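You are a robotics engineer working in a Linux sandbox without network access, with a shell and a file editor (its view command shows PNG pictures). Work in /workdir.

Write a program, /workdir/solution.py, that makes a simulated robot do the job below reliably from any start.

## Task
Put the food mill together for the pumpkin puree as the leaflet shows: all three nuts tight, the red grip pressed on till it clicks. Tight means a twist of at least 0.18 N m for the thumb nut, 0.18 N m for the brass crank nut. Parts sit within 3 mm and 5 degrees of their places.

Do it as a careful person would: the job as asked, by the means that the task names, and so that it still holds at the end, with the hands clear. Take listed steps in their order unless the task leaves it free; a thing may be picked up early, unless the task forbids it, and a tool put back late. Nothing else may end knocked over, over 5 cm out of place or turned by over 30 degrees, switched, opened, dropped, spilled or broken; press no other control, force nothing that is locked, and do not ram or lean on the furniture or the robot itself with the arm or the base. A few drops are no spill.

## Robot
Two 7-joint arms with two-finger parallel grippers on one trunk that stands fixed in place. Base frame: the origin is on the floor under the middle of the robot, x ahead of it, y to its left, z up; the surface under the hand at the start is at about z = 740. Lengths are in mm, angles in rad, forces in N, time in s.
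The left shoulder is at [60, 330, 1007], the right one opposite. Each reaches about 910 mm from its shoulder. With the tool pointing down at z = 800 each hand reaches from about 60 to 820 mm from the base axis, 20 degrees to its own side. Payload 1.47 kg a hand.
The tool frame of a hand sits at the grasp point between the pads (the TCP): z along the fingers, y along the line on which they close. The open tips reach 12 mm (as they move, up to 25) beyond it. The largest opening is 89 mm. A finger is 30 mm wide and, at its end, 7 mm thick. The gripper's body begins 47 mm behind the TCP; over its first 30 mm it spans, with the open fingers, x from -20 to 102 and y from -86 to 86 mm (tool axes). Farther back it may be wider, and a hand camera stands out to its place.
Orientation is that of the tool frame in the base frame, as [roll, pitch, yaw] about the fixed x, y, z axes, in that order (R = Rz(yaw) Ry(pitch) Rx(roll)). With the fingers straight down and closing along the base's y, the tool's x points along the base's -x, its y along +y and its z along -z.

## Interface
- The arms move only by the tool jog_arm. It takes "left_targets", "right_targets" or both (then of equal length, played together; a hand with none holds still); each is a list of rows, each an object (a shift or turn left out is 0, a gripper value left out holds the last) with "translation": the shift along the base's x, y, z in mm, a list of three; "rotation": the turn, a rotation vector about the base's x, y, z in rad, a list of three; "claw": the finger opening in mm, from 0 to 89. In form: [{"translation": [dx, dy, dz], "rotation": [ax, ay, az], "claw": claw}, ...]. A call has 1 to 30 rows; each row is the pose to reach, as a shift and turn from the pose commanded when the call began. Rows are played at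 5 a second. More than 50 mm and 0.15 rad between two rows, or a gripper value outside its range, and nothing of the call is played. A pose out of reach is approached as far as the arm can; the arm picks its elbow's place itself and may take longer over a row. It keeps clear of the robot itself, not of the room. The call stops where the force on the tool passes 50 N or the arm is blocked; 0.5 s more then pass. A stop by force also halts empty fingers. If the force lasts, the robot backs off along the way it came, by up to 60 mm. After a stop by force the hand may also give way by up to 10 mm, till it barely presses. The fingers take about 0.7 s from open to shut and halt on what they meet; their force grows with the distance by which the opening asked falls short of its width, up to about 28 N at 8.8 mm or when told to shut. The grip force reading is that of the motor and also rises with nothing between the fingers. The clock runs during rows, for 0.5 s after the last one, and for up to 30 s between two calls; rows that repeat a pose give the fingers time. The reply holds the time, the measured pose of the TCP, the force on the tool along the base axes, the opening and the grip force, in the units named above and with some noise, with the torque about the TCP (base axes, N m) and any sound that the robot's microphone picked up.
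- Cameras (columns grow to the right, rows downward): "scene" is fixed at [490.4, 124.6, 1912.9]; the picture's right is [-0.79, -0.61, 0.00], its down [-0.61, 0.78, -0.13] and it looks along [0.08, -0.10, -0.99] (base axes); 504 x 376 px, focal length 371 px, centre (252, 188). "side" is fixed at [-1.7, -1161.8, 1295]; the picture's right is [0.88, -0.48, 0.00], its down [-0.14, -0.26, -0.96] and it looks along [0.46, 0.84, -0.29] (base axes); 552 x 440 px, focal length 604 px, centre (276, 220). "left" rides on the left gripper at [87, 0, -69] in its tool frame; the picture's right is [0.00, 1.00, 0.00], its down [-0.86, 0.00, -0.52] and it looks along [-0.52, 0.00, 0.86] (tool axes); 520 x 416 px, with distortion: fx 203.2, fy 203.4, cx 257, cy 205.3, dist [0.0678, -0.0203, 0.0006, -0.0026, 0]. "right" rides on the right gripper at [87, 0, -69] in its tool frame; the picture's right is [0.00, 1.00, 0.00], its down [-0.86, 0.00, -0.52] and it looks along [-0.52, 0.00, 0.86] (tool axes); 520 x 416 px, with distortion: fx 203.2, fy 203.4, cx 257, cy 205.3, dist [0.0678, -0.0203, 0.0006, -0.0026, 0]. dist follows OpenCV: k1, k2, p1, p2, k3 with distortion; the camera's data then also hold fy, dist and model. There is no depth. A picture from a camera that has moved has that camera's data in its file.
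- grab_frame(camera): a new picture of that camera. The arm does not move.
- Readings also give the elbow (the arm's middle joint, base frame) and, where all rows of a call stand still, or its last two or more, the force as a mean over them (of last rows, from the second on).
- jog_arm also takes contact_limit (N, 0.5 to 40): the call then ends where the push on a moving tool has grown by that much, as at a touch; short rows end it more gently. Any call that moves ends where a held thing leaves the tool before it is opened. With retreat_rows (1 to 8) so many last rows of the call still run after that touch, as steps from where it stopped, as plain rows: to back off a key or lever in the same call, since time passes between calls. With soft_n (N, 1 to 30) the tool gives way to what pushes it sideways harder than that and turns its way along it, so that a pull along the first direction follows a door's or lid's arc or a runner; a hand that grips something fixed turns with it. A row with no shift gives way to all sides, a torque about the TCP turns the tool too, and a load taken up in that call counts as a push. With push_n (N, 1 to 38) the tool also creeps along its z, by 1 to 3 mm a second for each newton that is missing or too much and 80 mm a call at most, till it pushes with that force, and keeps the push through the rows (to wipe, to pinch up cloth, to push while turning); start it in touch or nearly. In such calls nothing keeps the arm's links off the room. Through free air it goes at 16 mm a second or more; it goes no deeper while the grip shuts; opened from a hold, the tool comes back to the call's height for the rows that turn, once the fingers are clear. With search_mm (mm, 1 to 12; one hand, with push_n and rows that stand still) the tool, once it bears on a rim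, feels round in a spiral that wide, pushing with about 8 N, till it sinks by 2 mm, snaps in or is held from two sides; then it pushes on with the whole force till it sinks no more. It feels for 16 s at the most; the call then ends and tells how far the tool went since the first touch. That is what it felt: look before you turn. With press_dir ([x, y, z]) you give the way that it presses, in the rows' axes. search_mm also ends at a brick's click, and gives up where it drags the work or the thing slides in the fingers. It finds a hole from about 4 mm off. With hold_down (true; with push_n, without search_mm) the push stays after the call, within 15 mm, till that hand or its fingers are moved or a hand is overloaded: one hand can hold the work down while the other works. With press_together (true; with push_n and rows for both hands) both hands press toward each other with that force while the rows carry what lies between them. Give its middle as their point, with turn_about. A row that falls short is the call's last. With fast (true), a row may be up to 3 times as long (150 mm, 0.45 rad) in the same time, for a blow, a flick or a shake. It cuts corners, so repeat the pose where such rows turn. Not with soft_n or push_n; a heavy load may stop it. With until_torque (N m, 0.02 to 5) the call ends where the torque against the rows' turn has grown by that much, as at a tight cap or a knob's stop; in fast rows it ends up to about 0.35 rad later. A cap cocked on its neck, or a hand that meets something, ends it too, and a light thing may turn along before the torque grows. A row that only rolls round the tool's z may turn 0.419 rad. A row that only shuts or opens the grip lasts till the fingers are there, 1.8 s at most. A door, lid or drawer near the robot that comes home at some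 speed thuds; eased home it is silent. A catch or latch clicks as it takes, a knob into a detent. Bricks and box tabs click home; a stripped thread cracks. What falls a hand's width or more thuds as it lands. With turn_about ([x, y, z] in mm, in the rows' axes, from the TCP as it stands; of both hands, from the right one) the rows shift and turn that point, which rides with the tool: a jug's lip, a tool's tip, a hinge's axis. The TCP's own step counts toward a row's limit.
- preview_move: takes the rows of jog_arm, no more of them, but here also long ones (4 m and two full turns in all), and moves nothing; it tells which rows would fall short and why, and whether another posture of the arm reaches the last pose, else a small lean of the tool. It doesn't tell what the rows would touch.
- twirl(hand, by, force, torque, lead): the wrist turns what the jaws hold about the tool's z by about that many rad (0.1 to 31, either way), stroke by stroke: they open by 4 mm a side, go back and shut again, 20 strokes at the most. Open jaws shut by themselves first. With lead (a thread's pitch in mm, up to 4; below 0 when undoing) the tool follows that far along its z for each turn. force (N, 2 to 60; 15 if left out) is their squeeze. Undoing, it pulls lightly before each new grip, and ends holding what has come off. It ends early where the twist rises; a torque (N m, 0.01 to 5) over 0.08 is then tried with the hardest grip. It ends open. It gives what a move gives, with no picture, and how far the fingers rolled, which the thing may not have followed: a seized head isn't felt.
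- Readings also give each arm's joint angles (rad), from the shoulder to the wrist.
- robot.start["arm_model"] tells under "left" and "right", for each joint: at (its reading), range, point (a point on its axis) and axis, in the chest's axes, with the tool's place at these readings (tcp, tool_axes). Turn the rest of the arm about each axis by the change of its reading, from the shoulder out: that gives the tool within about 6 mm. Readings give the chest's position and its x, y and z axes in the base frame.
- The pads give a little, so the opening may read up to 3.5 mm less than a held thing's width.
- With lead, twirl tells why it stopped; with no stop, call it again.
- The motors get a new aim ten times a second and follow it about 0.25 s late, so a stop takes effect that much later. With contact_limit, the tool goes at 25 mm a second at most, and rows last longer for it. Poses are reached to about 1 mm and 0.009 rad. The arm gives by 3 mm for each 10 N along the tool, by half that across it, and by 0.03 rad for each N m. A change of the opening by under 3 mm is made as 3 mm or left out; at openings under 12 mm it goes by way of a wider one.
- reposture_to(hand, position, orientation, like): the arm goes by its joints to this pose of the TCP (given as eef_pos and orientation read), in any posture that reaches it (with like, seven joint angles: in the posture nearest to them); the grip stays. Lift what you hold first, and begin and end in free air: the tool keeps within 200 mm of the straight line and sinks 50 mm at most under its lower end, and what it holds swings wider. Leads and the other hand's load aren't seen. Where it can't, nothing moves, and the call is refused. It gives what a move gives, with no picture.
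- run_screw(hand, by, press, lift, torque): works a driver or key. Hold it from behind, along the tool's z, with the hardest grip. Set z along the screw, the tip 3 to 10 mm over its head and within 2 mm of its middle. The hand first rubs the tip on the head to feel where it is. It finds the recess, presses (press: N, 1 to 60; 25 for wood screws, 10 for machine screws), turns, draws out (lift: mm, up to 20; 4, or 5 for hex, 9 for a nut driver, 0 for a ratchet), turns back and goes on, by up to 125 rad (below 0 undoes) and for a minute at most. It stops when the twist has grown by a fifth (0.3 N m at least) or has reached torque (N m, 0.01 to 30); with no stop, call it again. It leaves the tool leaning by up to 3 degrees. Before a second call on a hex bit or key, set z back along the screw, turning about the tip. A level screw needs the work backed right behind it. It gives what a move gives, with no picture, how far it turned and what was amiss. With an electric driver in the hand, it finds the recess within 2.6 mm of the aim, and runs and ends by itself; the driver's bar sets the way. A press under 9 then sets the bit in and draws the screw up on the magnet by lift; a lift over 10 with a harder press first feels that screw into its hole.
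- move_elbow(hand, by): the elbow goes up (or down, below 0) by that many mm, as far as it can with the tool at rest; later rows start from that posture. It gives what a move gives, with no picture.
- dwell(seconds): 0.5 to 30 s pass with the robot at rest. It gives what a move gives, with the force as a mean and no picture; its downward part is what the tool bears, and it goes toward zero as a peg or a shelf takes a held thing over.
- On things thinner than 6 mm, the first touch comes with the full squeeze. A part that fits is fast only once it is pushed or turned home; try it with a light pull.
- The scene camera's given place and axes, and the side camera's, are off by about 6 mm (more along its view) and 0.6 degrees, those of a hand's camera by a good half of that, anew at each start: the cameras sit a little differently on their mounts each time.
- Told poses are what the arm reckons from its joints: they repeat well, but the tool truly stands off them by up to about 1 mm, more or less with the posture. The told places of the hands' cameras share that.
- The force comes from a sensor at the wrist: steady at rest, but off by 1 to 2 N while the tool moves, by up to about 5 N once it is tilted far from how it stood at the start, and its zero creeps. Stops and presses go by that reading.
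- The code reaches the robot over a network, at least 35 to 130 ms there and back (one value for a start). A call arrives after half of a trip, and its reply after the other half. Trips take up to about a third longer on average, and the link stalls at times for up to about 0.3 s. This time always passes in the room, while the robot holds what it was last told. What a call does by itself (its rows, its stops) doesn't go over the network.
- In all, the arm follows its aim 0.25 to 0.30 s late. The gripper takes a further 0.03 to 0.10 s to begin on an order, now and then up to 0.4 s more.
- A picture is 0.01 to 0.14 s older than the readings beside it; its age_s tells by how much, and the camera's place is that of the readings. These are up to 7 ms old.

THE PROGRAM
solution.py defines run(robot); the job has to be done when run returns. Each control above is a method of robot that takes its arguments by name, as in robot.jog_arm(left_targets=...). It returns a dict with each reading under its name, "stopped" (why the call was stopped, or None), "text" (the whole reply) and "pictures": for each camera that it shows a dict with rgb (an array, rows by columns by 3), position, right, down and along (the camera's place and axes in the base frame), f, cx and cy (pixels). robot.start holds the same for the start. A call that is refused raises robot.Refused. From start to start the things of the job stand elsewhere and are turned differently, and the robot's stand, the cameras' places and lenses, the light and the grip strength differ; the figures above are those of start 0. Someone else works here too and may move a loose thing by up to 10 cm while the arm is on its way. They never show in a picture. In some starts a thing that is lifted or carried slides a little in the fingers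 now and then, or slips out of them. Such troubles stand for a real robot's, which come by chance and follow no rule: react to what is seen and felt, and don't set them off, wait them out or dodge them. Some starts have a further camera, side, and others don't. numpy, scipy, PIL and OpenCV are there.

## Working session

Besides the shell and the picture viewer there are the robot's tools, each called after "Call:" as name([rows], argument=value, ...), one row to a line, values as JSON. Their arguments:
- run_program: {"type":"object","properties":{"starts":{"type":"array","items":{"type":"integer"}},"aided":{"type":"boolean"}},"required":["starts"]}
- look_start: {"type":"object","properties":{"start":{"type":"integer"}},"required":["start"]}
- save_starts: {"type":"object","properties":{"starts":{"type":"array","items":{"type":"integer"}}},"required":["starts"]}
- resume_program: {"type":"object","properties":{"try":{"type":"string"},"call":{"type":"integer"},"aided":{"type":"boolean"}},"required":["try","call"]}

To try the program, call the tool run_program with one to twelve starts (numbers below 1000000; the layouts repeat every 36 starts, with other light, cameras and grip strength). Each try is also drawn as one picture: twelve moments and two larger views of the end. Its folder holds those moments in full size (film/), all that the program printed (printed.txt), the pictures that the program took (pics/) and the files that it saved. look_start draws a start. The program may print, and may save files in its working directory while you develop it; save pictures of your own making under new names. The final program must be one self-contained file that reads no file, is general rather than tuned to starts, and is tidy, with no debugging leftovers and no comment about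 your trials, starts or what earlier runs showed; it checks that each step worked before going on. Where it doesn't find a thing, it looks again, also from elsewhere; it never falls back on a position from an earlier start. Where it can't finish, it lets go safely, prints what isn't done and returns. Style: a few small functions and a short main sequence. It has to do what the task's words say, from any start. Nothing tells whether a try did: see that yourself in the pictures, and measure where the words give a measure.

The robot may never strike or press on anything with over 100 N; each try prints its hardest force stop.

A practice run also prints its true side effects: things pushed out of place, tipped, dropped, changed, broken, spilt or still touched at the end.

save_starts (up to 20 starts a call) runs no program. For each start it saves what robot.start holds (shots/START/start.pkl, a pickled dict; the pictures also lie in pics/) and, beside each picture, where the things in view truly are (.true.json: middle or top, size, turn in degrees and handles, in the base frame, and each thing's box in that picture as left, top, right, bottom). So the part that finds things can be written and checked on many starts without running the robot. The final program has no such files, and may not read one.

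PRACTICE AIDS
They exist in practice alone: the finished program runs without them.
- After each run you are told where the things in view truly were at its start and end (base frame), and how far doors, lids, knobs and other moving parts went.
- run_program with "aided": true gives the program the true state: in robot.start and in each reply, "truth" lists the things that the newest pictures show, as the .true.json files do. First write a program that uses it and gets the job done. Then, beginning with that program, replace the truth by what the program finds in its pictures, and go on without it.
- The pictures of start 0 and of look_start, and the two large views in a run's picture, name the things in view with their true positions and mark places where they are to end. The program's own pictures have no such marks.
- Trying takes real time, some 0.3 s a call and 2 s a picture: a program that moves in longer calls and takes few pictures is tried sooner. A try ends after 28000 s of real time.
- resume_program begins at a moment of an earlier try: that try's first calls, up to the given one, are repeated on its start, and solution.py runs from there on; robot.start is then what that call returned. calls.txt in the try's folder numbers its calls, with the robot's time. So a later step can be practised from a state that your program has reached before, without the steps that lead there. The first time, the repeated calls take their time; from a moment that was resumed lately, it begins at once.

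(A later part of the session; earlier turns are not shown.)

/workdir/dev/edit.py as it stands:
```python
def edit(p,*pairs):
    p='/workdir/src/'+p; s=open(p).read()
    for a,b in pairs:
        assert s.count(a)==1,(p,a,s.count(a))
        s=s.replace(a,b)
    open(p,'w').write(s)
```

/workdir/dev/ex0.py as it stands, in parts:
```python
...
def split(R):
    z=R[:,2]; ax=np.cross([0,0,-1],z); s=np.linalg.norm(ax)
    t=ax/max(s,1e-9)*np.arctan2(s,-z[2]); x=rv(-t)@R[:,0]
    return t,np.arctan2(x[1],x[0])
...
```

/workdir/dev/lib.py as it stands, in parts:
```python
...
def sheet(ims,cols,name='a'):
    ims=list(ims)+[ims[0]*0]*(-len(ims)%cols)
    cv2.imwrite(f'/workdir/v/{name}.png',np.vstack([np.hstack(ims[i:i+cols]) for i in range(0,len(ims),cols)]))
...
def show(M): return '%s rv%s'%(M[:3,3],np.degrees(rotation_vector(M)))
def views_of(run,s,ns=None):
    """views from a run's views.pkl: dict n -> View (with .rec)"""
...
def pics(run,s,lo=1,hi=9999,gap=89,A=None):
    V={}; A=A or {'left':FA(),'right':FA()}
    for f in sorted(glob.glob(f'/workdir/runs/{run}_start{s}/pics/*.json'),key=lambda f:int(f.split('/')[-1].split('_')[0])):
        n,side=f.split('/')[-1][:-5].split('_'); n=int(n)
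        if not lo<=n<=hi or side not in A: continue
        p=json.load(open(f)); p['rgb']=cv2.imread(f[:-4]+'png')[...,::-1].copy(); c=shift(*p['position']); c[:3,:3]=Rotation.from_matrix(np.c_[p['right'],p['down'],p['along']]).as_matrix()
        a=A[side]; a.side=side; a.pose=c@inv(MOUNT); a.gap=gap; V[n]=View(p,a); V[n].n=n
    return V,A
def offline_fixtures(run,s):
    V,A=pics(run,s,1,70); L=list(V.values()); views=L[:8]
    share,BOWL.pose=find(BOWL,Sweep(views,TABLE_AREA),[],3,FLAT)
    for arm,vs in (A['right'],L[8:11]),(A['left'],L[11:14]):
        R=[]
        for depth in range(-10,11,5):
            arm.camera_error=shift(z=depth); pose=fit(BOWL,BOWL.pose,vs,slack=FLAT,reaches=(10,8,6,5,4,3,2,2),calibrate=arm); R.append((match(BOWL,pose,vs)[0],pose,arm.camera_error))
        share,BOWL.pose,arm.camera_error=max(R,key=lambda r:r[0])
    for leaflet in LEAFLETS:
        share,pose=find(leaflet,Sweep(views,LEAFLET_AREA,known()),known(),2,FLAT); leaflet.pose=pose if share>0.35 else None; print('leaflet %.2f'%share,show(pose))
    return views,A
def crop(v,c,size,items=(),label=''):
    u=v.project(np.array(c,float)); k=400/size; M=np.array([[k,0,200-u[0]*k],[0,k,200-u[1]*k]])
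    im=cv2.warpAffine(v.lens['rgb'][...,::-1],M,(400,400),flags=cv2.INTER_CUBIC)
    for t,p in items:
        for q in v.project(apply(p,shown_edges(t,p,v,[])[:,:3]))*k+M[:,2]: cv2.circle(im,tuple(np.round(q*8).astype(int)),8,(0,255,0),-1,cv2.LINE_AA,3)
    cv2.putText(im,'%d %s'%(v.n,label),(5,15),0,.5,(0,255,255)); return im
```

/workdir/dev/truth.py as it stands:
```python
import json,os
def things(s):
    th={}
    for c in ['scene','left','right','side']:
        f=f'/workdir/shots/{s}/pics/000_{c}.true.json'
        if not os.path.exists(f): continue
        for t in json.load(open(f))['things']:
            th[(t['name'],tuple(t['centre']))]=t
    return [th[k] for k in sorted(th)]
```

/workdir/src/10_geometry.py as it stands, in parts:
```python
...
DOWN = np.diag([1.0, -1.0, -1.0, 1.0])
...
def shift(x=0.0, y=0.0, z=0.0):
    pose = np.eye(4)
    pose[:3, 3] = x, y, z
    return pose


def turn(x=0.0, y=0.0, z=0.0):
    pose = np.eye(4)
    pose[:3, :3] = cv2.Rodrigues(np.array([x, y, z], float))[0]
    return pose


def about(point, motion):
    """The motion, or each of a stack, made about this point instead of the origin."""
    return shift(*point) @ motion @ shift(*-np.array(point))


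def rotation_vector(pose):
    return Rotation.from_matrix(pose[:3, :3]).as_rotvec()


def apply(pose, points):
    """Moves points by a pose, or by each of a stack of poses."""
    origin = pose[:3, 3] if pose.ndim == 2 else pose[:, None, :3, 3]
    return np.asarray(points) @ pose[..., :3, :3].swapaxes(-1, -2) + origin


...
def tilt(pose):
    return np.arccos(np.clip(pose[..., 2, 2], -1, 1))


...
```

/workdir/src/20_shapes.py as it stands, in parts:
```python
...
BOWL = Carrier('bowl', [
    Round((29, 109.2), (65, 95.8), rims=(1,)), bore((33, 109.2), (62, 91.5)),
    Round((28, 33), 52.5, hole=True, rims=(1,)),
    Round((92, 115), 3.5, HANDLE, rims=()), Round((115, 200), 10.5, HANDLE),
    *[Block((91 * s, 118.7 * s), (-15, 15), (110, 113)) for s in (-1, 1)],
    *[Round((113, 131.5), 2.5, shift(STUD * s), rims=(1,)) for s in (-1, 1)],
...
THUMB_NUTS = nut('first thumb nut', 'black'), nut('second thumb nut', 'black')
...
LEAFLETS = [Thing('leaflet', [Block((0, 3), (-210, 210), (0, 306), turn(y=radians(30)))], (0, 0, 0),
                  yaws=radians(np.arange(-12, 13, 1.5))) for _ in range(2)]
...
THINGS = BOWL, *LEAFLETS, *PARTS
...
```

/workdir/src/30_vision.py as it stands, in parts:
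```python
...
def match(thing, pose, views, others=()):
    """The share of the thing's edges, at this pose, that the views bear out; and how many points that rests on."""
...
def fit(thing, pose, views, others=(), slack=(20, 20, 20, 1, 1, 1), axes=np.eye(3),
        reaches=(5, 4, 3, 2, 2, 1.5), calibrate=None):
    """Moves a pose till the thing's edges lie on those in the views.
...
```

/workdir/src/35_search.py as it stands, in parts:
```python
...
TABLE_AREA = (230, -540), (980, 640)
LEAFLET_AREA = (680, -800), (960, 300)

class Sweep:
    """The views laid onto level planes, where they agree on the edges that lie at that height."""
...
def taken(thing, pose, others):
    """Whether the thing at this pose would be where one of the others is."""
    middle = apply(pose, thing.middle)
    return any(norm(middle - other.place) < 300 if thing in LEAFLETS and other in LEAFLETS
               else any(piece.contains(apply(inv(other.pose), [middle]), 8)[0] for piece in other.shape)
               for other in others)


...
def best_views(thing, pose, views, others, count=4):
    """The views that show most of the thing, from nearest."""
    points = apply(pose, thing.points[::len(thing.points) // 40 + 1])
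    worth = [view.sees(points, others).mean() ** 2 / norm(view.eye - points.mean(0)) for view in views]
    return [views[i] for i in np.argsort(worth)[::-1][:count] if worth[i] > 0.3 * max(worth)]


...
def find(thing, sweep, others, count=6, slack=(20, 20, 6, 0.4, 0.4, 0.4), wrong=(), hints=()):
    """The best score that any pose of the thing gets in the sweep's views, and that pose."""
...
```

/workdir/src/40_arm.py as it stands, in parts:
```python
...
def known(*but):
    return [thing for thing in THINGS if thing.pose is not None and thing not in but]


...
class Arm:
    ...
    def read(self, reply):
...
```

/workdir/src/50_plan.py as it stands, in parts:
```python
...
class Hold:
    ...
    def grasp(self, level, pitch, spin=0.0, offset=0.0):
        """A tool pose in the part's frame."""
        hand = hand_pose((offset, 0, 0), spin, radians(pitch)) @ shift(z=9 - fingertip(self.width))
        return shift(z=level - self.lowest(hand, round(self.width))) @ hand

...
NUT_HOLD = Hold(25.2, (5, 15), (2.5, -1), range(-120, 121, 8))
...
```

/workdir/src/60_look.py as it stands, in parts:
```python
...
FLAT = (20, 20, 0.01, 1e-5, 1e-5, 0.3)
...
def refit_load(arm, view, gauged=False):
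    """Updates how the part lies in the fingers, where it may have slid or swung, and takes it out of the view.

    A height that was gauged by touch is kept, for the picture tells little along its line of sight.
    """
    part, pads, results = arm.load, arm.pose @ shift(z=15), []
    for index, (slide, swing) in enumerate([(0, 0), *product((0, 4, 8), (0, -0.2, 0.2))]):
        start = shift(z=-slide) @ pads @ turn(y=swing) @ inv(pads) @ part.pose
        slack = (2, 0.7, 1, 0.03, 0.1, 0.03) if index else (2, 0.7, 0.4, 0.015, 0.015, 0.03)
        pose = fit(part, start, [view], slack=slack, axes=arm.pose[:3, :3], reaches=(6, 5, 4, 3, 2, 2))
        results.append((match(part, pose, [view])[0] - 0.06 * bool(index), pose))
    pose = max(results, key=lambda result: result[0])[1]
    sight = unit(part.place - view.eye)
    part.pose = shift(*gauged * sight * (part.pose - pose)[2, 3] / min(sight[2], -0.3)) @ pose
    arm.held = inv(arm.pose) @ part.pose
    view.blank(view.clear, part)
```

View /workdir/v/a.png

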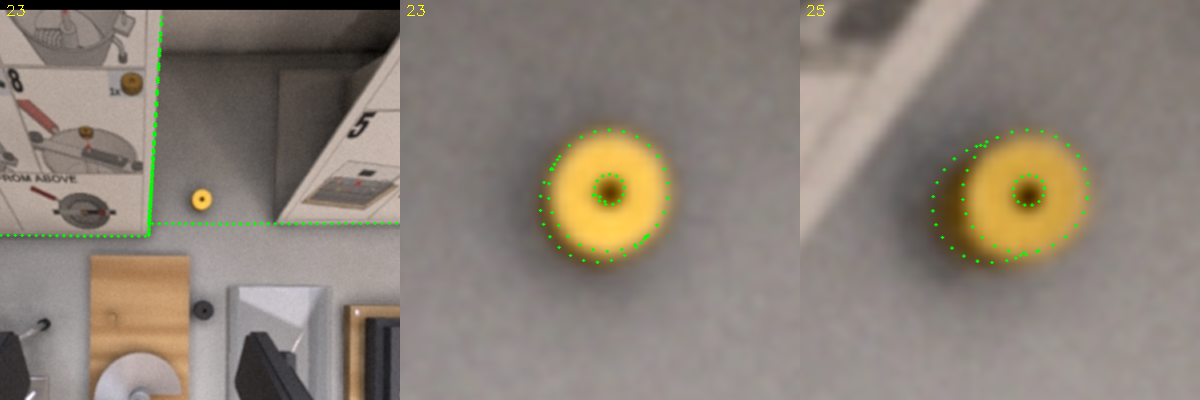

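```bash
cd /workdir; export OMP_NUM_THREADS=1
cat > dev/n6.py <<'E'
exec(open('/workdir/dev/lib.py').read())
for s in range(36):
    print(s,[(t['name'],np.round(t['centre']).tolist(),round(t['yaw'])) for t in things(s) if 'leaf' in t['name'] or 'card' in t['name'] or 'sheet' in t['name']])
E
python dev/n6.py | cut -c1-150
cat > dev/n7.py <<'E'
exec(open('/workdir/dev/lib.py').read())
V,A=pics('043',97,395,450)
for n,v in V.items(): print(n,v.arm.side,v.tool[:3,3].round(),np.degrees(tilt(v.tool@DOWN)).round())
ns=list(V)
sheet([crop(V[n],c,s) for n,c,s in ((405,(663,-224,749),100),(408,(663,-224,749),100),(414,(666,43,890),130),(418,(666,43,890),130),(437,(666,43,875),130),(445,(666,43,875),130))],3)
E
python dev/n7.py; sed -n 380,420p runs/043_start97/calls.txt | tr '\n' ';'
```

```text
0 []
1 []
2 []
3 []
4 []
5 []
6 []
7 []
8 []
9 []
10 []
11 []
12 []
13 []
14 []
15 []
16 []
17 []
18 []
19 []
20 []
21 []
22 []
23 []
24 []
25 []
26 []
27 []
28 []
29 []
30 []
31 []
32 []
33 []
34 []
35 []
399 right [ 666. -165.  923.] 0.0
403 right [ 429. -221.  944.] 26.0
405 right [429. -61. 944.] 26.0
408 right [ 490. -139.  824.] 8.0
414 right [664.  44. 926.] 8.0
418 right [661.  36. 904.] 35.0
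437 right [656.  39. 935.] 38.0
445 right [ 592. -139.  944.] 26.0
447 right [593.  22. 944.] 26.0
380 641.8 s jog_arm;381 643.0 s jog_arm;382 644.7 s jog_arm;383 648.5 s jog_arm;384 649.7 s jog_arm;385 651.6 s jog_arm;386 655.4 s jog_arm;387 656.6 s jog_arm;388 658.3 s jog_arm;389 662.1 s jog_arm;390 663.3 s jog_arm;391 664.5 s jog_arm;392 665.7 s jog_arm;393 666.9 s jog_arm;394 668.5 s jog_arm;395 670.1 s jog_arm;396 670.1 s grab_frame;397 672.4 s jog_arm;398 674.0 s jog_arm;399 675.0 s jog_arm;400 677.4 s reposture_to;401 679.4 s reposture_to;402 680.4 s jog_arm;403 680.5 s grab_frame;404 681.9 s reposture_to;405 682.0 s grab_frame;406 685.3 s jog_arm;407 687.6 s reposture_to;408 690.4 s reposture_to;409 692.2 s jog_arm;410 692.2 s grab_frame;411 693.6 s reposture_to;412 693.7 s grab_frame;413 696.3 s reposture_to;414 697.7 s jog_arm;415 697.8 s grab_frame;416 699.0 s jog_arm;417 700.0 s reposture_to;418 701.0 s jog_arm;419 701.1 s grab_frame;420 703.1 s jog_arm;
```

View /workdir/v/a.png

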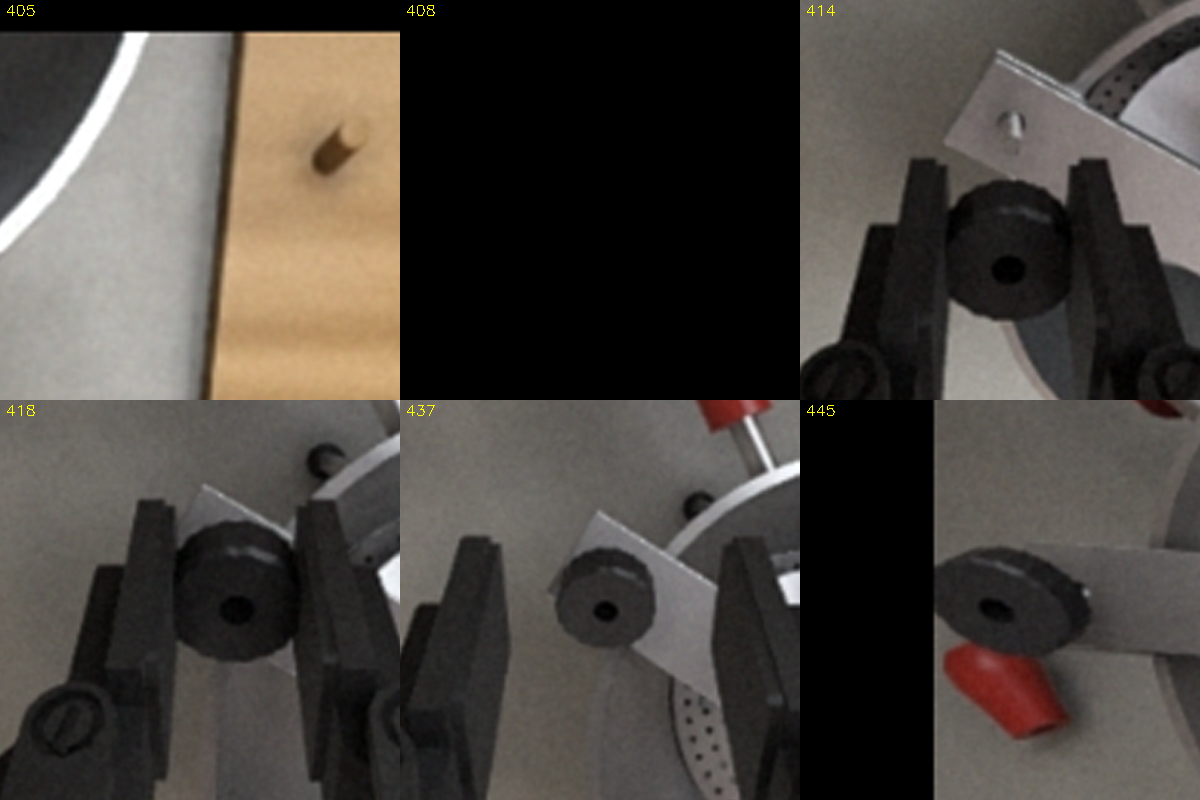

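```bash
cd /workdir; export OMP_NUM_THREADS=1
cat > dev/n7.py <<'E'
exec(open('/workdir/dev/lib.py').read())
views,A=offline_fixtures('043',97)
V,A=pics('043',97,408,450,gap=24,A=A); part=THUMB_NUTS[1]
ims=[]
g=NUT_HOLD.grasp(2.5,8)
for n in 414,418:
    v=V[n]; tool=v.tool; base=tool@inv(g); pads=tool@shift(z=15); print(n,show(inv(g)),'tool',show(tool@DOWN)); R=[]
    for slide,swing in [(0,0),*product((0,4,8),(0,-.2,.2)),(0,.45),(0,-.45),(4,.45),(4,-.45)]:
        start=shift(z=-slide)@pads@turn(y=swing)@inv(pads)@base
        slack=(2,.7,1,.03,.1,.03) if R else (2,.7,.4,.015,.015,.03)
        pose=fit(part,start,[v],slack=slack,axes=tool[:3,:3],reaches=(6,5,4,3,2,2)); R.append((match(part,pose,[v])[0],pose))
        print(slide,swing,'m %.2f'%R[-1][0],show(inv(tool)@pose@DOWN),'tilt %.0f'%np.degrees(tilt(pose)))
    ims+=[crop(v,base[:3,3]+(0,0,8),70,[(part,R[0][1])]),crop(v,base[:3,3]+(0,0,8),70,[(part,max(R,key=lambda r:r[0])[1])])]
V,A=pics('043',97,437,450,gap=89,A=A); vs=list(V.values())
for t in (0,0),(.4,0),(-.4,0),(0,.4),(0,-.4):
    q=fit(part,shift(666,43,875)@turn(*t)@shift(z=-7.5),vs,slack=(5,5,5,.3,.3,.3)); print(show(q),match(part,q,vs))
ims+=[crop(V[447],(666,43,875),70,[(part,q)])]
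V,A=pics('043',97,289,309,gap=24,A=A); 
ims+=[crop(V[293],apply(V[293].tool,(0,0,20)),70)]
sheet(ims,3)
E
python dev/n7.py
```

```text
leaflet 0.76 [ 833.71 -660.24  741.5 ] rv[-0.    0.   -0.02]
leaflet 0.69 [830.34 -23.45 741.5 ] rv[ 0.   -0.   -1.35]
414 [-1.88 -0.   29.07] rv[179.56   0.    12.56] tool [664.11  44.11 925.55] rv[ 1.8  -8.13 28.79]
0 0 m 0.44 [-4.92  0.01 28.55] rv[ 0.14 -8.54  0.06] tilt 0
0 0 m 0.29 [-6.51  0.09 26.38] rv[  0.05 -32.39   0.12] tilt 24
0 -0.2 m 0.37 [-6.59  0.1  25.77] rv[ -0.08 -35.7    0.12] tilt 27
0 0.2 m 0.44 [-1.62  0.01 28.22] rv[0.08 1.77 0.02] tilt 10
4 0 m 0.23 [-1.09 -0.16 33.42] rv[-0.14 -5.52 -0.01] tilt 3
4 -0.2 m 0.22 [-4.38 -0.07 32.73] rv[ -0.04 -15.41  -0.03] tilt 7
4 0.2 m 0.22 [-0.13 -0.22 33.14] rv[-0.08 -3.53  0.  ] tilt 5
8 0 m 0.24 [-4.29 -0.06 36.67] rv[ 0.06 -7.11  0.  ] tilt 1
8 -0.2 m 0.23 [-5.39 -0.02 36.68] rv[ -0.   -10.09  -0.06] tilt 2
8 0.2 m 0.20 [ 0.69  0.08 37.32] rv[0.1  6.32 0.03] tilt 15
0 0.45 m 0.34 [ 2.56  0.1  28.09] rv[-0.22 15.93  0.04] tilt 24
0 -0.45 m 0.42 [-6.58 -0.05 25.29] rv[ -0.39 -37.62  -0.04] tilt 29
4 0.45 m 0.10 [ 3.41  0.05 32.33] rv[ 0.34 17.97 -0.05] tilt 26
4 -0.45 m 0.38 [-10.45  -0.08  29.82] rv[  0.   -38.76  -0.06] tilt 31
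418 [-1.88 -0.   29.07] rv[179.56   0.    12.56] tool [660.79  35.96 904.13] rv[  8.61 -34.58  27.72]
0 0 m 0.43 [-4.74  0.12 28.57] rv[ 0.14 -8.49  0.06] tilt 27
0 0 m 0.57 [-3.8   0.07 26.96] rv[  0.03 -10.96  -0.06] tilt 24
0 -0.2 m 0.39 [-6.45  0.12 25.51] rv[  0.1  -36.46   0.07] tilt 1
0 0.2 m 0.30 [ 0.9   0.75 28.82] rv[ 0.13  9.62 -0.13] tilt 45
4 0 m 0.24 [-8.87  0.26 30.4 ] rv[  0.01 -31.82   0.08] tilt 3
4 -0.2 m 0.31 [-9.65  0.12 29.8 ] rv[  0.2  -36.11   0.01] tilt 1
4 0.2 m 0.30 [-1.36  0.92 32.04] rv[ 0.11 11.08 -0.15] tilt 46
8 0 m 0.27 [-7.97 -0.11 35.35] rv[  0.31 -19.14   0.11] tilt 16
8 -0.2 m 0.28 [-12.13   0.17  33.64] rv[ -0.02 -35.06   0.04] tilt 0
8 0.2 m 0.29 [-3.87  0.51 35.51] rv[ 0.53 12.14 -0.14] tilt 47
0 0.45 m 0.33 [ 3.04  0.38 28.26] rv[ 0.01 17.91  0.  ] tilt 53
0 -0.45 m 0.42 [-6.36  0.02 25.12] rv[ -0.13 -37.73  -0.08] tilt 2
4 0.45 m 0.29 [ 0.4   0.51 31.19] rv[ 0.11 16.89 -0.01] tilt 52
4 -0.45 m 0.33 [-9.88 -0.02 29.13] rv[ -0.01 -39.38   0.07] tilt 4
[663.75  45.26 865.47] rv[ 2.71  6.65 -2.6 ] (np.float64(0.40578621034616097), 176)
[663.51  49.28 867.39] rv[29.24 10.3  -5.16] (np.float64(0.41825662008611847), 172)
[664.19  41.92 866.98] rv[-14.71   4.07  -5.02] (np.float64(0.3706308389851707), 189)
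[660.88  44.65 867.41] rv[-0.36 25.56 -6.88] (np.float64(0.37120254384167023), 176)
[669.11  46.5  867.5 ] rv[ 10.31 -28.06   9.73] (np.float64(0.7189507858262938), 170)
```

View /workdir/v/a.png

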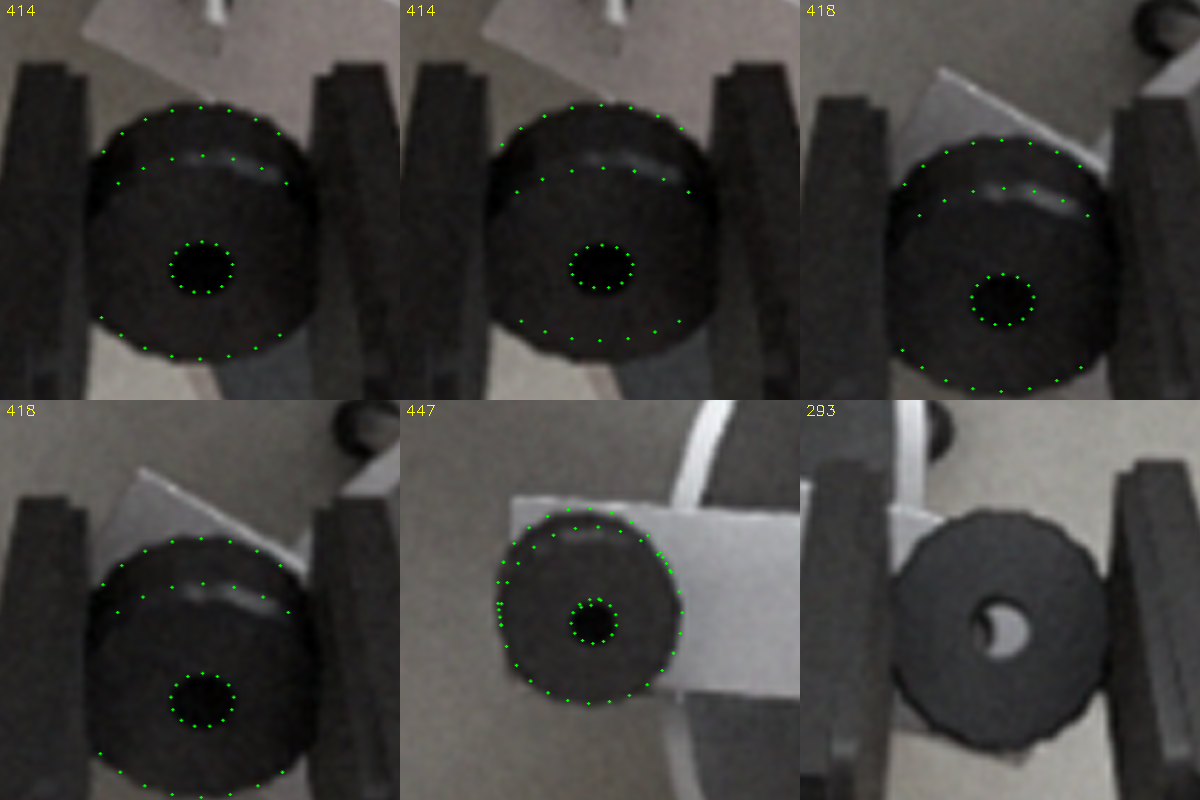

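```bash
cd /workdir; export OMP_NUM_THREADS=1
for f in runs/0[34]*/log.txt; do grep -a "= find .* leaflet" $f | head -2 | sed -E 's/.*find ([0-9.]+) leaflet \[ *([-0-9.]+) +([-0-9.]+).*\] y([-0-9.]+).*/\1 \2 \3 \4/' | tr '\n' ' ' | awk -v f=$f '{d=$3-$7; if(d<0)d=-d; print int(d), $0, f}'; done | sort -n | awk '{printf "%s | ", $1"("$2","$6")"; if($1<560) print $0}'; echo
cat > dev/n8.py <<'E'
exec(open('/workdir/dev/lib.py').read())
import re,os
def old(part,prior,tool,v):
    pads,R=tool@shift(z=15),[]
    for index,(slide,swing) in enumerate([(0,0),*product((0,4,8),(0,-.2,.2))]):
        start=shift(z=-slide)@pads@turn(y=swing)@inv(pads)@prior
        pose=fit(part,start,[v],slack=(2,.7,1,.03,.1,.03) if index else (2,.7,.4,.015,.015,.03),axes=tool[:3,:3],reaches=(6,5,4,3,2,2)); R.append((match(part,pose,[v])[0]-.06*bool(index),pose))
    return max(R,key=lambda r:r[0])
def new(part,prior,tool,v):
    def refit(start,slack): return fit(part,start,[v],slack=slack,axes=tool[:3,:3],reaches=(6,5,4,3,2,2))
    pads=tool@shift(z=15)
    firm=refit(prior,(2,.7,.4,.015,.015,.03)); R=[(match(part,firm,[v])[0]+.06,firm)]
    starts=[shift(z=-slide)@pads@turn(y=swing)@inv(pads)@prior for slide,swing in product((0,4,8),(0,-.2,.2))]
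    starts+=[firm]+[about(apply(firm,part.middle),turn(*tool[:3,1]*s))@firm for s in (-.4,-.2,.2,.4)]
    for start in starts:
        pose=refit(start,(2,.7,1,.03,.1,.03)); R.append((match(part,pose,[v])[0]-.15*norm(rotation_vector(pose@inv(prior))),pose))
    return max(R,key=lambda r:r[0])
def ang(a,b): return np.degrees(np.arccos(np.clip(a[:3,2]@b[:3,2],-1,1)))
rng=np.random.default_rng(0); t0=time.time()
for d in sorted(glob.glob('/workdir/runs/0[34]*_start*'))[::-1][int(sys.argv[1])::2]:
    if not os.path.exists(d+'/views.pkl') or time.time()-t0>70: continue
    run,s=re.search(r'(\d+)_start(\d+)',d).groups()
    ns=[int(l.split()[0]) for l in open(d+'/log.txt',errors='ignore') if 'refit_load' in l and 'nut' in l][::2]
    for n,v in views_of(run,s,ns).items():
        if v.rec['load'] is None: continue
        part=THINGS[v.rec['load']]; prior=v.rec['poses'][v.rec['load']]; tool=v.rec['pose']
        a,b=old(part,prior,tool,v)[1],new(part,prior,tool,v)[1]; ref=max(a,b,key=lambda p:match(part,p,[v])[0]); bad=[0,0]
        for dx,dz in (3,2),(3,-2),(-3,2),(-3,-2):
            p=shift(*tool[:3,:3]@(dx,0,dz))@ref
            bad[0]+=ang(old(part,p,tool,v)[1],ref)>10; bad[1]+=ang(new(part,p,tool,v)[1],ref)>10
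        print(run,s,n,part.name[:5],'old m%.2f a%.0f new m%.2f a%.0f diff %.0f bad'%(match(part,a,[v])[0],ang(a,prior),match(part,b,[v])[0],ang(b,prior),ang(a,b)),*bad,flush=True)
E
(timeout 100 python dev/n8.py 0 > /tmp/a.txt &  timeout 100 python dev/n8.py 1 > /tmp/b.txt; wait); cat /tmp/a.txt /tmp/b.txt | awk '{o+=$14;n+=$15;c++; if($12>3||$14||$15||substr($7,2)+0>6) print} END{print c,o,n}'
```

```text
419(0.74,0.73) | 419 0.74 878.1 -544.7 -0.5 0.73 878. -125.2 -1.6  runs/036_start67/log.txt
524(0.79,0.71) | 524 0.79 930.5 -609.7 0.1 0.71 918.2 -85.2 -0.7  runs/034_start62/log.txt
524(0.79,0.70) | 524 0.79 930.7 -609.8 0.2 0.70 918.5 -85.5 -0.6  runs/036_start62/log.txt
524(0.79,0.65) | 524 0.79 931. -609.8 0.1 0.65 918.4 -85.4 -0.7  runs/032_start62/log.txt
524(0.80,0.69) | 524 0.80 930. -610.3 -0.0 0.69 918.8 -85.8 -0.8  runs/035_start62/log.txt
524(0.80,0.71) | 524 0.80 930.1 -610. 0.0 0.71 918.4 -85.6 -0.8  runs/030_start62/log.txt
579(0.67,0.72) | 579(0.68,0.64) | 579(0.76,0.72) | 580(0.64,0.72) | 580(0.71,0.72) | 580(0.73,0.74) | 580(0.75,0.72) | 581(0.62,0.76) | 582(0.81,0.74) | 582(0.82,0.71) | 597(0.87,0.71) | 598(0.85,0.61) | 600(0.80,0.70) | 600(0.83,0.81) | 601(0.81,0.69) | 606(0.84,0.68) | 606(0.84,0.73) | 607(0.80,0.76) | 607(0.84,0.77) | 607(0.86,0.72) | 607(0.87,0.70) | 621(0.60,0.74) | 646(0.76,0.76) | 646(0.77,0.76) | 646(0.82,0.73) | 647(0.56,0.73) | 647(0.70,0.73) | 647(0.77,0.73) | 647(0.77,0.77) | 647(0.78,0.75) | 648(0.59,0.73) | 648(0.61,0.72) | 650(0.55,0.66) | 652(0.51,0.61) | 712(0.67,0.80) | 712(0.79,0.62) | 715(0.65,0.80) | 715(0.80,0.62) | 715(0.80,0.60) | 
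042 89 151 first old m0.53 a8 new m0.46 a0 diff 8 bad 1 0
042 89 280 secon old m0.52 a0 new m0.52 a0 diff 0 bad 1 0
042 86 245 first old m0.66 a0 new m0.66 a0 diff 0 bad 1 0
042 119 150 first old m0.64 a0 new m0.64 a0 diff 0 bad 1 1
042 119 274 secon old m0.52 a0 new m0.52 a0 diff 0 bad 1 1
042 119 440 brass old m0.59 a1 new m0.66 a3 diff 2 bad 1 0
042 111 155 first old m0.63 a0 new m0.63 a0 diff 0 bad 1 1
042 111 452 brass old m0.55 a0 new m0.55 a0 diff 0 bad 1 1
042 111 463 brass old m0.52 a0 new m0.52 a0 diff 0 bad 1 1
037 85 175 first old m0.64 a0 new m0.64 a0 diff 0 bad 1 1
037 85 298 secon old m0.55 a0 new m0.55 a0 diff 0 bad 1 1
037 85 508 brass old m0.54 a0 new m0.54 a0 diff 0 bad 1 0
037 83 151 first old m0.57 a0 new m0.57 a0 diff 0 bad 1 0
037 83 273 secon old m0.51 a0 new m0.51 a0 diff 0 bad 1 1
037 83 441 brass old m0.49 a0 new m0.49 a0 diff 0 bad 1 1
037 80 150 first old m0.57 a0 new m0.57 a0 diff 0 bad 1 1
037 80 274 secon old m0.56 a0 new m0.56 a0 diff 0 bad 1 1
037 80 457 brass old m0.51 a15 new m0.51 a12 diff 3 bad 1 0
037 78 277 secon old m0.59 a0 new m0.59 a0 diff 0 bad 1 0
037 78 443 brass old m0.65 a0 new m0.65 a0 diff 0 bad 1 0
036 75 160 first old m0.63 a1 new m0.63 a1 diff 0 bad 1 1
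036 75 469 brass old m0.46 a0 new m0.46 a0 diff 0 bad 1 0
036 69 153 first old m0.59 a1 new m0.59 a1 diff 0 bad 1 1
036 69 276 secon old m0.55 a0 new m0.55 a0 diff 0 bad 1 1
036 69 468 brass old m0.59 a0 new m0.59 a0 diff 0 bad 1 1
036 62 499 brass old m0.45 a1 new m0.45 a1 diff 0 bad 1 1
036 47 222 first old m0.66 a0 new m0.66 a0 diff 0 bad 1 1
036 47 357 secon old m0.60 a0 new m0.60 a0 diff 0 bad 1 1
030 53 156 first old m0.51 a0 new m0.51 a0 diff 0 bad 1 0
030 53 434 brass old m0.63 a0 new m0.63 a0 diff 0 bad 1 1
030 49 169 first old m0.65 a0 new m0.65 a0 diff 0 bad 1 1
030 49 176 first old m0.63 a0 new m0.63 a0 diff 0 bad 1 1
030 49 301 secon old m0.56 a0 new m0.56 a0 diff 0 bad 1 1
030 49 464 brass old m0.55 a11 new m0.48 a1 diff 11 bad 0 1
030 42 208 first old m0.64 a0 new m0.64 a0 diff 0 bad 1 0
030 42 218 first old m0.62 a0 new m0.62 a0 diff 0 bad 1 1
030 42 354 secon old m0.53 a0 new m0.53 a0 diff 0 bad 1 1
030 42 509 brass old m0.60 a0 new m0.60 a0 diff 0 bad 1 0
030 42 516 brass old m0.66 a6 new m0.67 a6 diff 0 bad 1 1
042 87 204 first old m0.64 a0 new m0.64 a0 diff 0 bad 1 1
042 87 527 brass old m0.67 a0 new m0.67 a0 diff 0 bad 1 1
042 121 153 first old m0.66 a1 new m0.66 a1 diff 0 bad 1 0
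042 121 483 brass old m0.59 a11 new m0.59 a11 diff 0 bad 0 0
042 114 181 first old m0.60 a0 new m0.60 a0 diff 0 bad 1 0
042 114 303 secon old m0.62 a0 new m0.62 a0 diff 0 bad 1 1
042 105 192 first old m0.65 a0 new m0.65 a0 diff 0 bad 1 1
042 105 315 secon old m0.51 a0 new m0.51 a0 diff 0 bad 1 1
042 105 528 brass old m0.39 a15 new m0.32 a0 diff 15 bad 1 1
037 84 169 first old m0.64 a0 new m0.64 a0 diff 0 bad 1 1
037 84 293 secon old m0.65 a0 new m0.65 a0 diff 0 bad 1 1
037 84 440 brass old m0.66 a0 new m0.66 a0 diff 0 bad 1 1
037 81 175 first old m0.61 a0 new m0.61 a0 diff 0 bad 1 0
037 81 450 brass old m0.65 a0 new m0.65 a0 diff 0 bad 1 1
037 79 218 first old m0.63 a0 new m0.63 a0 diff 0 bad 1 1
037 79 504 brass old m0.55 a0 new m0.55 a0 diff 0 bad 1 1
037 77 550 first old m0.60 a0 new m0.60 a0 diff 0 bad 1 1
037 77 839 brass old m0.63 a0 new m0.63 a0 diff 0 bad 1 1
037 77 854 brass old m0.59 a0 new m0.59 a0 diff 0 bad 1 1
037 77 865 brass old m0.62 a0 new m0.62 a0 diff 0 bad 1 1
036 72 164 first old m0.68 a0 new m0.68 a0 diff 0 bad 1 1
036 72 284 secon old m0.57 a0 new m0.57 a0 diff 0 bad 1 1
036 67 154 first old m0.69 a0 new m0.69 a0 diff 0 bad 1 1
036 67 274 secon old m0.59 a0 new m0.59 a0 diff 0 bad 1 1
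036 67 439 brass old m0.52 a0 new m0.52 a0 diff 0 bad 1 0
036 53 155 first old m0.62 a0 new m0.62 a0 diff 0 bad 1 1
036 53 442 brass old m0.61 a0 new m0.61 a0 diff 0 bad 1 1
035 49 63 first old m0.63 a0 new m0.63 a0 diff 0 bad 1 1
032 50 552 brass old m0.66 a17 new m0.65 a0 diff 17 bad 0 0
032 47 156 brass old m0.56 a0 new m0.56 a0 diff 0 bad 1 1
030 68 171 first old m0.55 a5 new m0.55 a5 diff 0 bad 1 0
030 68 249 first old m0.36 a0 new m0.47 a5 diff 5 bad 0 1
030 68 386 secon old m0.50 a1 new m0.50 a1 diff 0 bad 2 0
030 68 544 brass old m0.46 a0 new m0.46 a0 diff 0 bad 1 0
030 58 193 first old m0.62 a0 new m0.62 a0 diff 0 bad 1 0
030 58 200 first old m0.57 a0 new m0.57 a0 diff 0 bad 1 1
030 58 315 secon old m0.56 a0 new m0.56 a0 diff 0 bad 1 0
030 58 471 brass old m0.58 a14 new m0.59 a14 diff 0 bad 0 1
030 58 481 brass old m0.45 a7 new m0.45 a4 diff 3 bad 0 0
030 50 173 first old m0.61 a0 new m0.61 a0 diff 0 bad 1 1
030 50 180 first old m0.64 a0 new m0.64 a0 diff 0 bad 1 1
030 50 333 secon old m0.62 a6 new m0.56 a0 diff 6 bad 1 0
030 50 489 brass old m0.58 a0 new m0.58 a0 diff 0 bad 1 0
030 50 496 brass old m0.63 a0 new m0.63 a0 diff 0 bad 1 1
030 47 154 first old m0.64 a0 new m0.64 a0 diff 0 bad 1 1
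030 47 165 first old m0.66 a0 new m0.66 a0 diff 0 bad 1 0
030 47 290 secon old m0.61 a5 new m0.61 a5 diff 0 bad 1 1
113 81 58
```

```bash
cd /workdir; export OMP_NUM_THREADS=1
python - <<'E'
s=open('dev/n8.py').read()
a=s.index('def new('); b=s.index('def ang(')
s=s[:a]+'''def new(part,prior,tool,v):
    pads,R=tool@shift(z=15),[]
    for aside,(index,(slide,swing)) in product((0,-3,3),enumerate([(0,0),*product((0,4,8),(0,-.2,.2))])):
        start=shift(z=-slide)@pads@shift(aside)@turn(y=swing)@inv(pads)@prior
        pose=fit(part,start,[v],slack=(2,.7,1,.03,.1,.03) if index else (2,.7,.4,.015,.015,.03),axes=tool[:3,:3],reaches=(6,5,4,3,2,2)); R.append((match(part,pose,[v])[0]-.06*bool(index)-.01*abs(aside),pose))
    return max(R,key=lambda r:r[0])
'''+s[b:]
s=s.replace("bad[0]+=ang(old(part,p,tool,v)[1],ref)>10; ","").replace('>70','>50')
open('dev/n8.py','w').write(s)
E
(timeout 100 python dev/n8.py 0 > /tmp/a.txt &  timeout 100 python dev/n8.py 1 > /tmp/b.txt; wait); cat /tmp/a.txt /tmp/b.txt | awk '{o+=$14;n+=$15;c++; if($12>3||$14||$15||substr($7,2)+0>6) print} END{print c,o,n}'
sed -i 's/norm(middle - other.place) < 300 if/norm(middle - other.place) < 480 if/' src/35_search.py
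cat > dev/n9.py <<'E'
exec(open('/workdir/dev/lib.py').read())
for a in sys.argv[1:]:
    for t in THINGS: t.pose=None
    print(a); offline_fixtures(*a.split(':'))
E
(python dev/n9.py 043:101 036:67 043:90 043:94 043:104 043:107 > /tmp/a.txt & python dev/n9.py 036:62 043:109 043:113 043:116 043:150 > /tmp/b.txt; wait); cat /tmp/a.txt /tmp/b.txt | paste - - -
```

```text
042 89 151 first old m0.53 a8 new m0.53 a8 diff 0 bad 0 0
037 80 457 brass old m0.51 a15 new m0.51 a15 diff 0 bad 0 0
036 75 469 brass old m0.46 a0 new m0.46 a0 diff 0 bad 0 1
042 121 483 brass old m0.59 a11 new m0.59 a11 diff 0 bad 0 0
042 105 528 brass old m0.39 a15 new m0.39 a15 diff 0 bad 0 0
032 50 552 brass old m0.66 a17 new m0.66 a17 diff 0 bad 0 0
030 68 249 first old m0.36 a0 new m0.47 a5 diff 5 bad 0 0
030 68 386 secon old m0.50 a1 new m0.50 a1 diff 0 bad 0 1
030 58 471 brass old m0.58 a14 new m0.58 a14 diff 0 bad 0 0
030 58 481 brass old m0.45 a7 new m0.45 a7 diff 0 bad 0 0
95 0 2
043:101	leaflet 0.72 [ 765.32 -126.39  741.5 ] rv[ 0.   -0.    0.17]	leaflet 0.64 [ 781.   -711.74  741.5 ] rv[-0.    0.   -0.26]
036:67	leaflet 0.74 [ 782.06 -543.92  741.5 ] rv[ 0.   -0.   -0.49]	leaflet 0.34 [783.59 -12.01 741.5 ] rv[ 0.   -0.   -1.46]
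043:90	leaflet 0.86 [ 783.  -558.5  741.5] rv[ 0.   -0.    0.26]	leaflet 0.67 [783.63  40.92 741.5 ] rv[-0.   -0.   -0.32]
043:94	leaflet 0.86 [ 784.14 -560.04  741.5 ] rv[-0.    0.    0.57]	leaflet 0.75 [784.99  46.49 741.5 ] rv[-0.   -0.    0.32]
043:104	leaflet 0.73 [ 781.3  -661.96  741.5 ] rv[-0.    0.   -0.18]	leaflet 0.71 [768.69  -3.81 741.5 ] rv[ 0.   -0.   -3.77]
043:107	leaflet 0.82 [ 778.8 -610.3  741.5] rv[-0.    0.   -0.44]	leaflet 0.74 [782.86  -9.54 741.5 ] rv[-0.   -0.   -0.31]
036:62	leaflet 0.79 [ 834.66 -610.02  741.5 ] rv[-0.   -0.    0.14]	leaflet 0.70 [822.49 -84.4  741.5 ] rv[ 0.   -0.   -0.64]
043:109	leaflet 0.65 [823.3   33.55 741.5 ] rv[ 0.   -0.   -2.26]	leaflet 0.73 [ 832.41 -661.14  741.5 ] rv[-0.    0.   -0.35]
043:113	leaflet 0.83 [ 836.46 -558.38  741.5 ] rv[ 0.   -0.    0.49]	leaflet 0.78 [832.78  40.44 741.5 ] rv[ 0.   -0.    0.22]
043:116	leaflet 0.71 [782.2   -7.05 741.5 ] rv[-0.    0.   -0.63]	leaflet 0.74 [ 784.47 -660.77  741.5 ] rv[-0.   -0.    0.07]
043:150	leaflet 0.54 [782.95 -13.77 741.5 ] rv[-0.   -0.    0.29]	leaflet 0.71 [ 784.66 -660.51  741.5 ] rv[-0.    0.    0.47]
```

```bash
cd /workdir; export OMP_NUM_THREADS=1
cat > /tmp/e.py <<'E'
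exec(open('dev/edit.py').read())
edit('60_look.py',("""    for index, (slide, swing) in enumerate([(0, 0), *product((0, 4, 8), (0, -0.2, 0.2))]):
        start = shift(z=-slide) @ pads @ turn(y=swing) @ inv(pads) @ part.pose
""","""    slips = [(0, 0), *product((0, 4, 8), (0, -0.2, 0.2))]
    for aside, (index, (slide, swing)) in product((0, -3, 3), enumerate(slips)):
        start = shift(z=-slide) @ pads @ shift(aside) @ turn(y=swing) @ inv(pads) @ part.pose
"""),("- 0.06 * bool(index), pose))","- 0.06 * bool(index) - 0.01 * abs(aside), pose))"))
E
python /tmp/e.py
cat > dev/n5.py <<'E'
exec(open('/workdir/dev/lib.py').read())
views,A=offline_fixtures('036',67)
sheet([crop(views[i],(800,-350,747),480,[(l,l.pose) for l in LEAFLETS if l.pose is not None]) for i in (5,6,4)],3)
sw=Sweep(views,LEAFLET_AREA,[BOWL]); l=LEAFLETS[0]
for y in range(-800,100,20):
    p=shift(782,y,741.5); vs=best_views(l,p,views,[BOWL]); q=fit(l,p,vs,[BOWL],FLAT); print(y,q[:2,3].round(),'%.2f %d'%match(l,q,vs,[BOWL]),end=' | ')
E
python dev/n5.py
```

```text
leaflet 0.74 [ 782.06 -543.92  741.5 ] rv[ 0.   -0.   -0.49]
leaflet 0.34 [783.59 -12.01 741.5 ] rv[ 0.   -0.   -1.46]
-800 [ 780. -798.] 0.29 57 | -780 [ 781. -776.] 0.28 64 | -760 [ 781. -760.] 0.30 71 | -740 [ 781. -739.] 0.37 74 | -720 [ 781. -722.] 0.71 76 | -700 [ 781. -703.] 0.42 78 | -680 [ 781. -681.] 0.37 80 | -660 [ 781. -661.] 0.36 83 | -640 [ 781. -636.] 0.40 85 | -620 [ 782. -621.] 0.64 87 | -600 [ 782. -599.] 0.43 90 | -580 [ 782. -581.] 0.41 92 | -560 [ 782. -559.] 0.41 94 | -540 [ 782. -544.] 0.74 96 | -520 [ 782. -522.] 0.37 98 | -500 [ 782. -502.] 0.41 77 | -480 [ 781. -478.] 0.34 78 | -460 [ 781. -462.] 0.39 80 | -440 [ 781. -438.] 0.41 83 | -420 [ 781. -421.] 0.30 178 | -400 [ 781. -404.] 0.31 182 | -380 [ 781. -382.] 0.39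 186 | -360 [ 781. -363.] 0.27 191 | -340 [ 781. -341.] 0.29 194 | -320 [ 781. -319.] 0.30 173 | -300 [ 781. -300.] 0.39 174 | -280 [ 781. -283.] 0.33 173 | -260 [ 782. -260.] 0.26 174 | -240 [ 779. -232.] 0.52 174 | -220 [ 780. -213.] 0.41 174 | -200 [ 780. -196.] 0.51 173 | -180 [ 781. -175.] 0.47 174 | -160 [ 781. -156.] 0.45 173 | -140 [ 782. -131.] 0.51 183 | -120 [ 782. -123.] 0.71 193 | -100 [783. -99.] 0.33 280 | -80 [783. -78.] 0.29 275 | -60 [784. -57.] 0.31 274 | -40 [784. -38.] 0.31 248 | -20 [785. -16.] 0.33 243 | 0 [784.   3.] 0.28 158 | 20 [785.  26.] 0.26 159 | 40 [785.  39.] 0.30 168 | 60 [785.  62.] 0.20 183 | 80 [786.  82.] 0.22 183 | 
```

View /workdir/v/a.png

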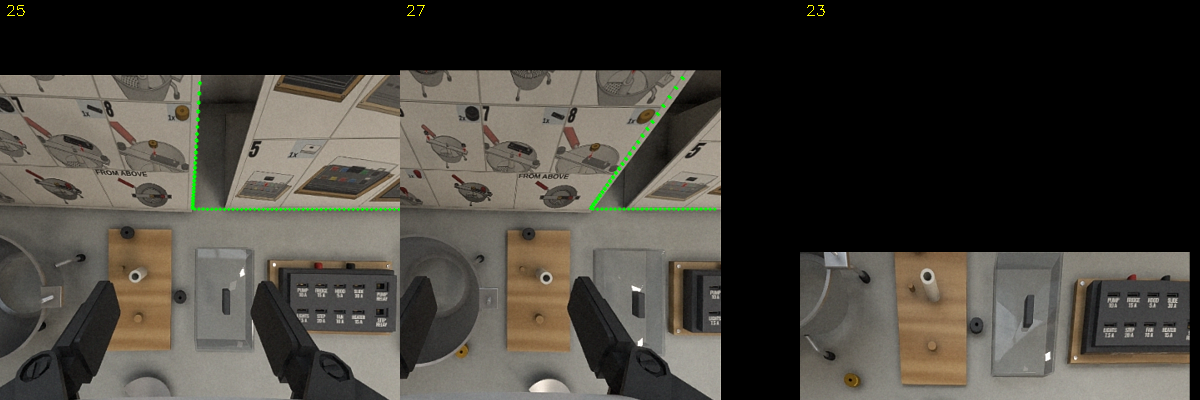

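```bash
cd /workdir; export OMP_NUM_THREADS=1
cat > /tmp/e.py <<'E'
exec(open('dev/edit.py').read())
edit('35_search.py',("< 480 if","< 445 if"),("LEAFLET_AREA = (680, -800), (960, 300)","LEAFLET_AREAS = ((680, -350), (960, 300)), ((680, -800), (960, -350))"))
edit('60_look.py',("""    for leaflet in LEAFLETS:
        share, pose = find(leaflet, Sweep(views, LEAFLET_AREA, known()), known(), 2, FLAT)""","""    for leaflet, area in zip(LEAFLETS, LEAFLET_AREAS):
        share, pose = find(leaflet, Sweep(views, area, known()), known(), 2, FLAT)"""))
s=open('dev/lib.py').read().replace("for leaflet in LEAFLETS:\n        share,pose=find(leaflet,Sweep(views,LEAFLET_AREA,","for leaflet,area in zip(LEAFLETS,LEAFLET_AREAS):\n        share,pose=find(leaflet,Sweep(views,area,"); open('dev/lib.py','w').write(s)
E
python /tmp/e.py
python - <<'E' > /tmp/list.txt
import glob,re
seen={}
for d in sorted(glob.glob('/workdir/runs/0[234]*_start*')):
    r,s=re.search(r'(\d+)_start(\d+)',d).groups()
    if len(glob.glob(d+'/pics/*.png'))>60 and int(r)>=30 and r not in ('038','039','040','041'): seen[int(s)%36]=r+':'+s
print(*[seen[k] for k in sorted(seen)])
E
cat /tmp/list.txt; L=($(cat /tmp/list.txt)); n=${#L[@]}; (python dev/n9.py ${L[@]:0:n/2} > /tmp/a.txt & python dev/n9.py ${L[@]:n/2} > /tmp/b.txt; wait); cat /tmp/a.txt /tmp/b.txt | sed -E 's/leaflet //; s/ +741.5 //; s/rv\[ *-?0\. +-?0\. +/[/' | paste - - -
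```

```text
036:72 043:109 042:111 043:113 043:150 037:79 043:116 037:81 042:119 037:84 042:121 042:86 042:87 042:89 043:90 043:94 043:97 036:62 043:101 036:67 043:104 042:105 043:107
036:72	0.59 [771.04 -35.96] [-2.99]	0.74 [ 783.18 -662.24] [-0.07]
043:109	0.65 [823.3   33.55] [-2.26]	0.73 [ 832.41 -661.14] [-0.35]
042:111	0.76 [779.44  49.39] [-1.39]	0.54 [ 781.71 -568.11] [-0.29]
043:113	0.78 [832.78  40.44] [0.22]	0.57 [ 836.52 -566.59] [0.49]
043:150	0.54 [782.95 -13.77] [0.29]	0.71 [ 784.66 -660.51] [0.47]
037:79	0.68 [ 774.2  -134.72] [0.94]	0.64 [ 781.09 -711.67] [-0.26]
043:116	0.71 [782.2   -7.05] [-0.63]	0.74 [ 784.47 -660.77] [0.07]
037:81	0.72 [827.44  49.69] [-2.01]	0.86 [ 831.11 -560.6] [-0.3]
042:119	0.73 [776.55 -83.72] [1.81]	0.73 [ 779.93 -660.75] [-0.39]
037:84	0.71 [813.27  41.36] [-2.25]	0.72 [ 833.67 -567.99] [-0.02]
042:121	0.67 [766.5  105.15] [-1.85]	0.80 [ 780.23 -609.86] [-0.44]
042:86	0.73 [872.01 133.85] [2.37]	0.69 [ 883.   -519.81] [0.07]
042:87	0.70 [782.67  -9.71] [0.21]	0.80 [ 783.94 -610.53] [0.2]
042:89	0.62 [775.24 -25.5] [-1.53]	0.76 [ 780.31 -609.47] [-0.27]
043:90	0.67 [783.63  40.92] [-0.32]	0.61 [ 783.03 -566.93] [0.25]
043:94	0.75 [784.99  46.49] [0.32]	0.72 [ 784.22 -568.52] [0.52]
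043:97	0.69 [830.34 -23.45] [-1.35]	0.76 [ 833.71 -660.24] [-0.02]
036:62	0.70 [822.49 -84.4] [-0.64]	0.79 [ 834.66 -610.02] [0.14]
043:101	0.72 [ 765.32 -126.39] [0.17]	0.64 [ 781.   -711.74] [-0.26]
036:67	0.73 [ 782.   -122.52] [-1.58]	0.80 [ 781.57 -610.94] [-0.34]
043:104	0.71 [768.69  -3.81] [-3.77]	0.73 [ 781.3  -661.96] [-0.18]
042:105	0.84 [782.4  -10.43] [-0.28]	0.81 [ 781.15 -610.49] [-0.26]
043:107	0.74 [782.86  -9.54] [-0.31]	0.82 [ 778.8 -610.3  741.5] [-0.44]
```

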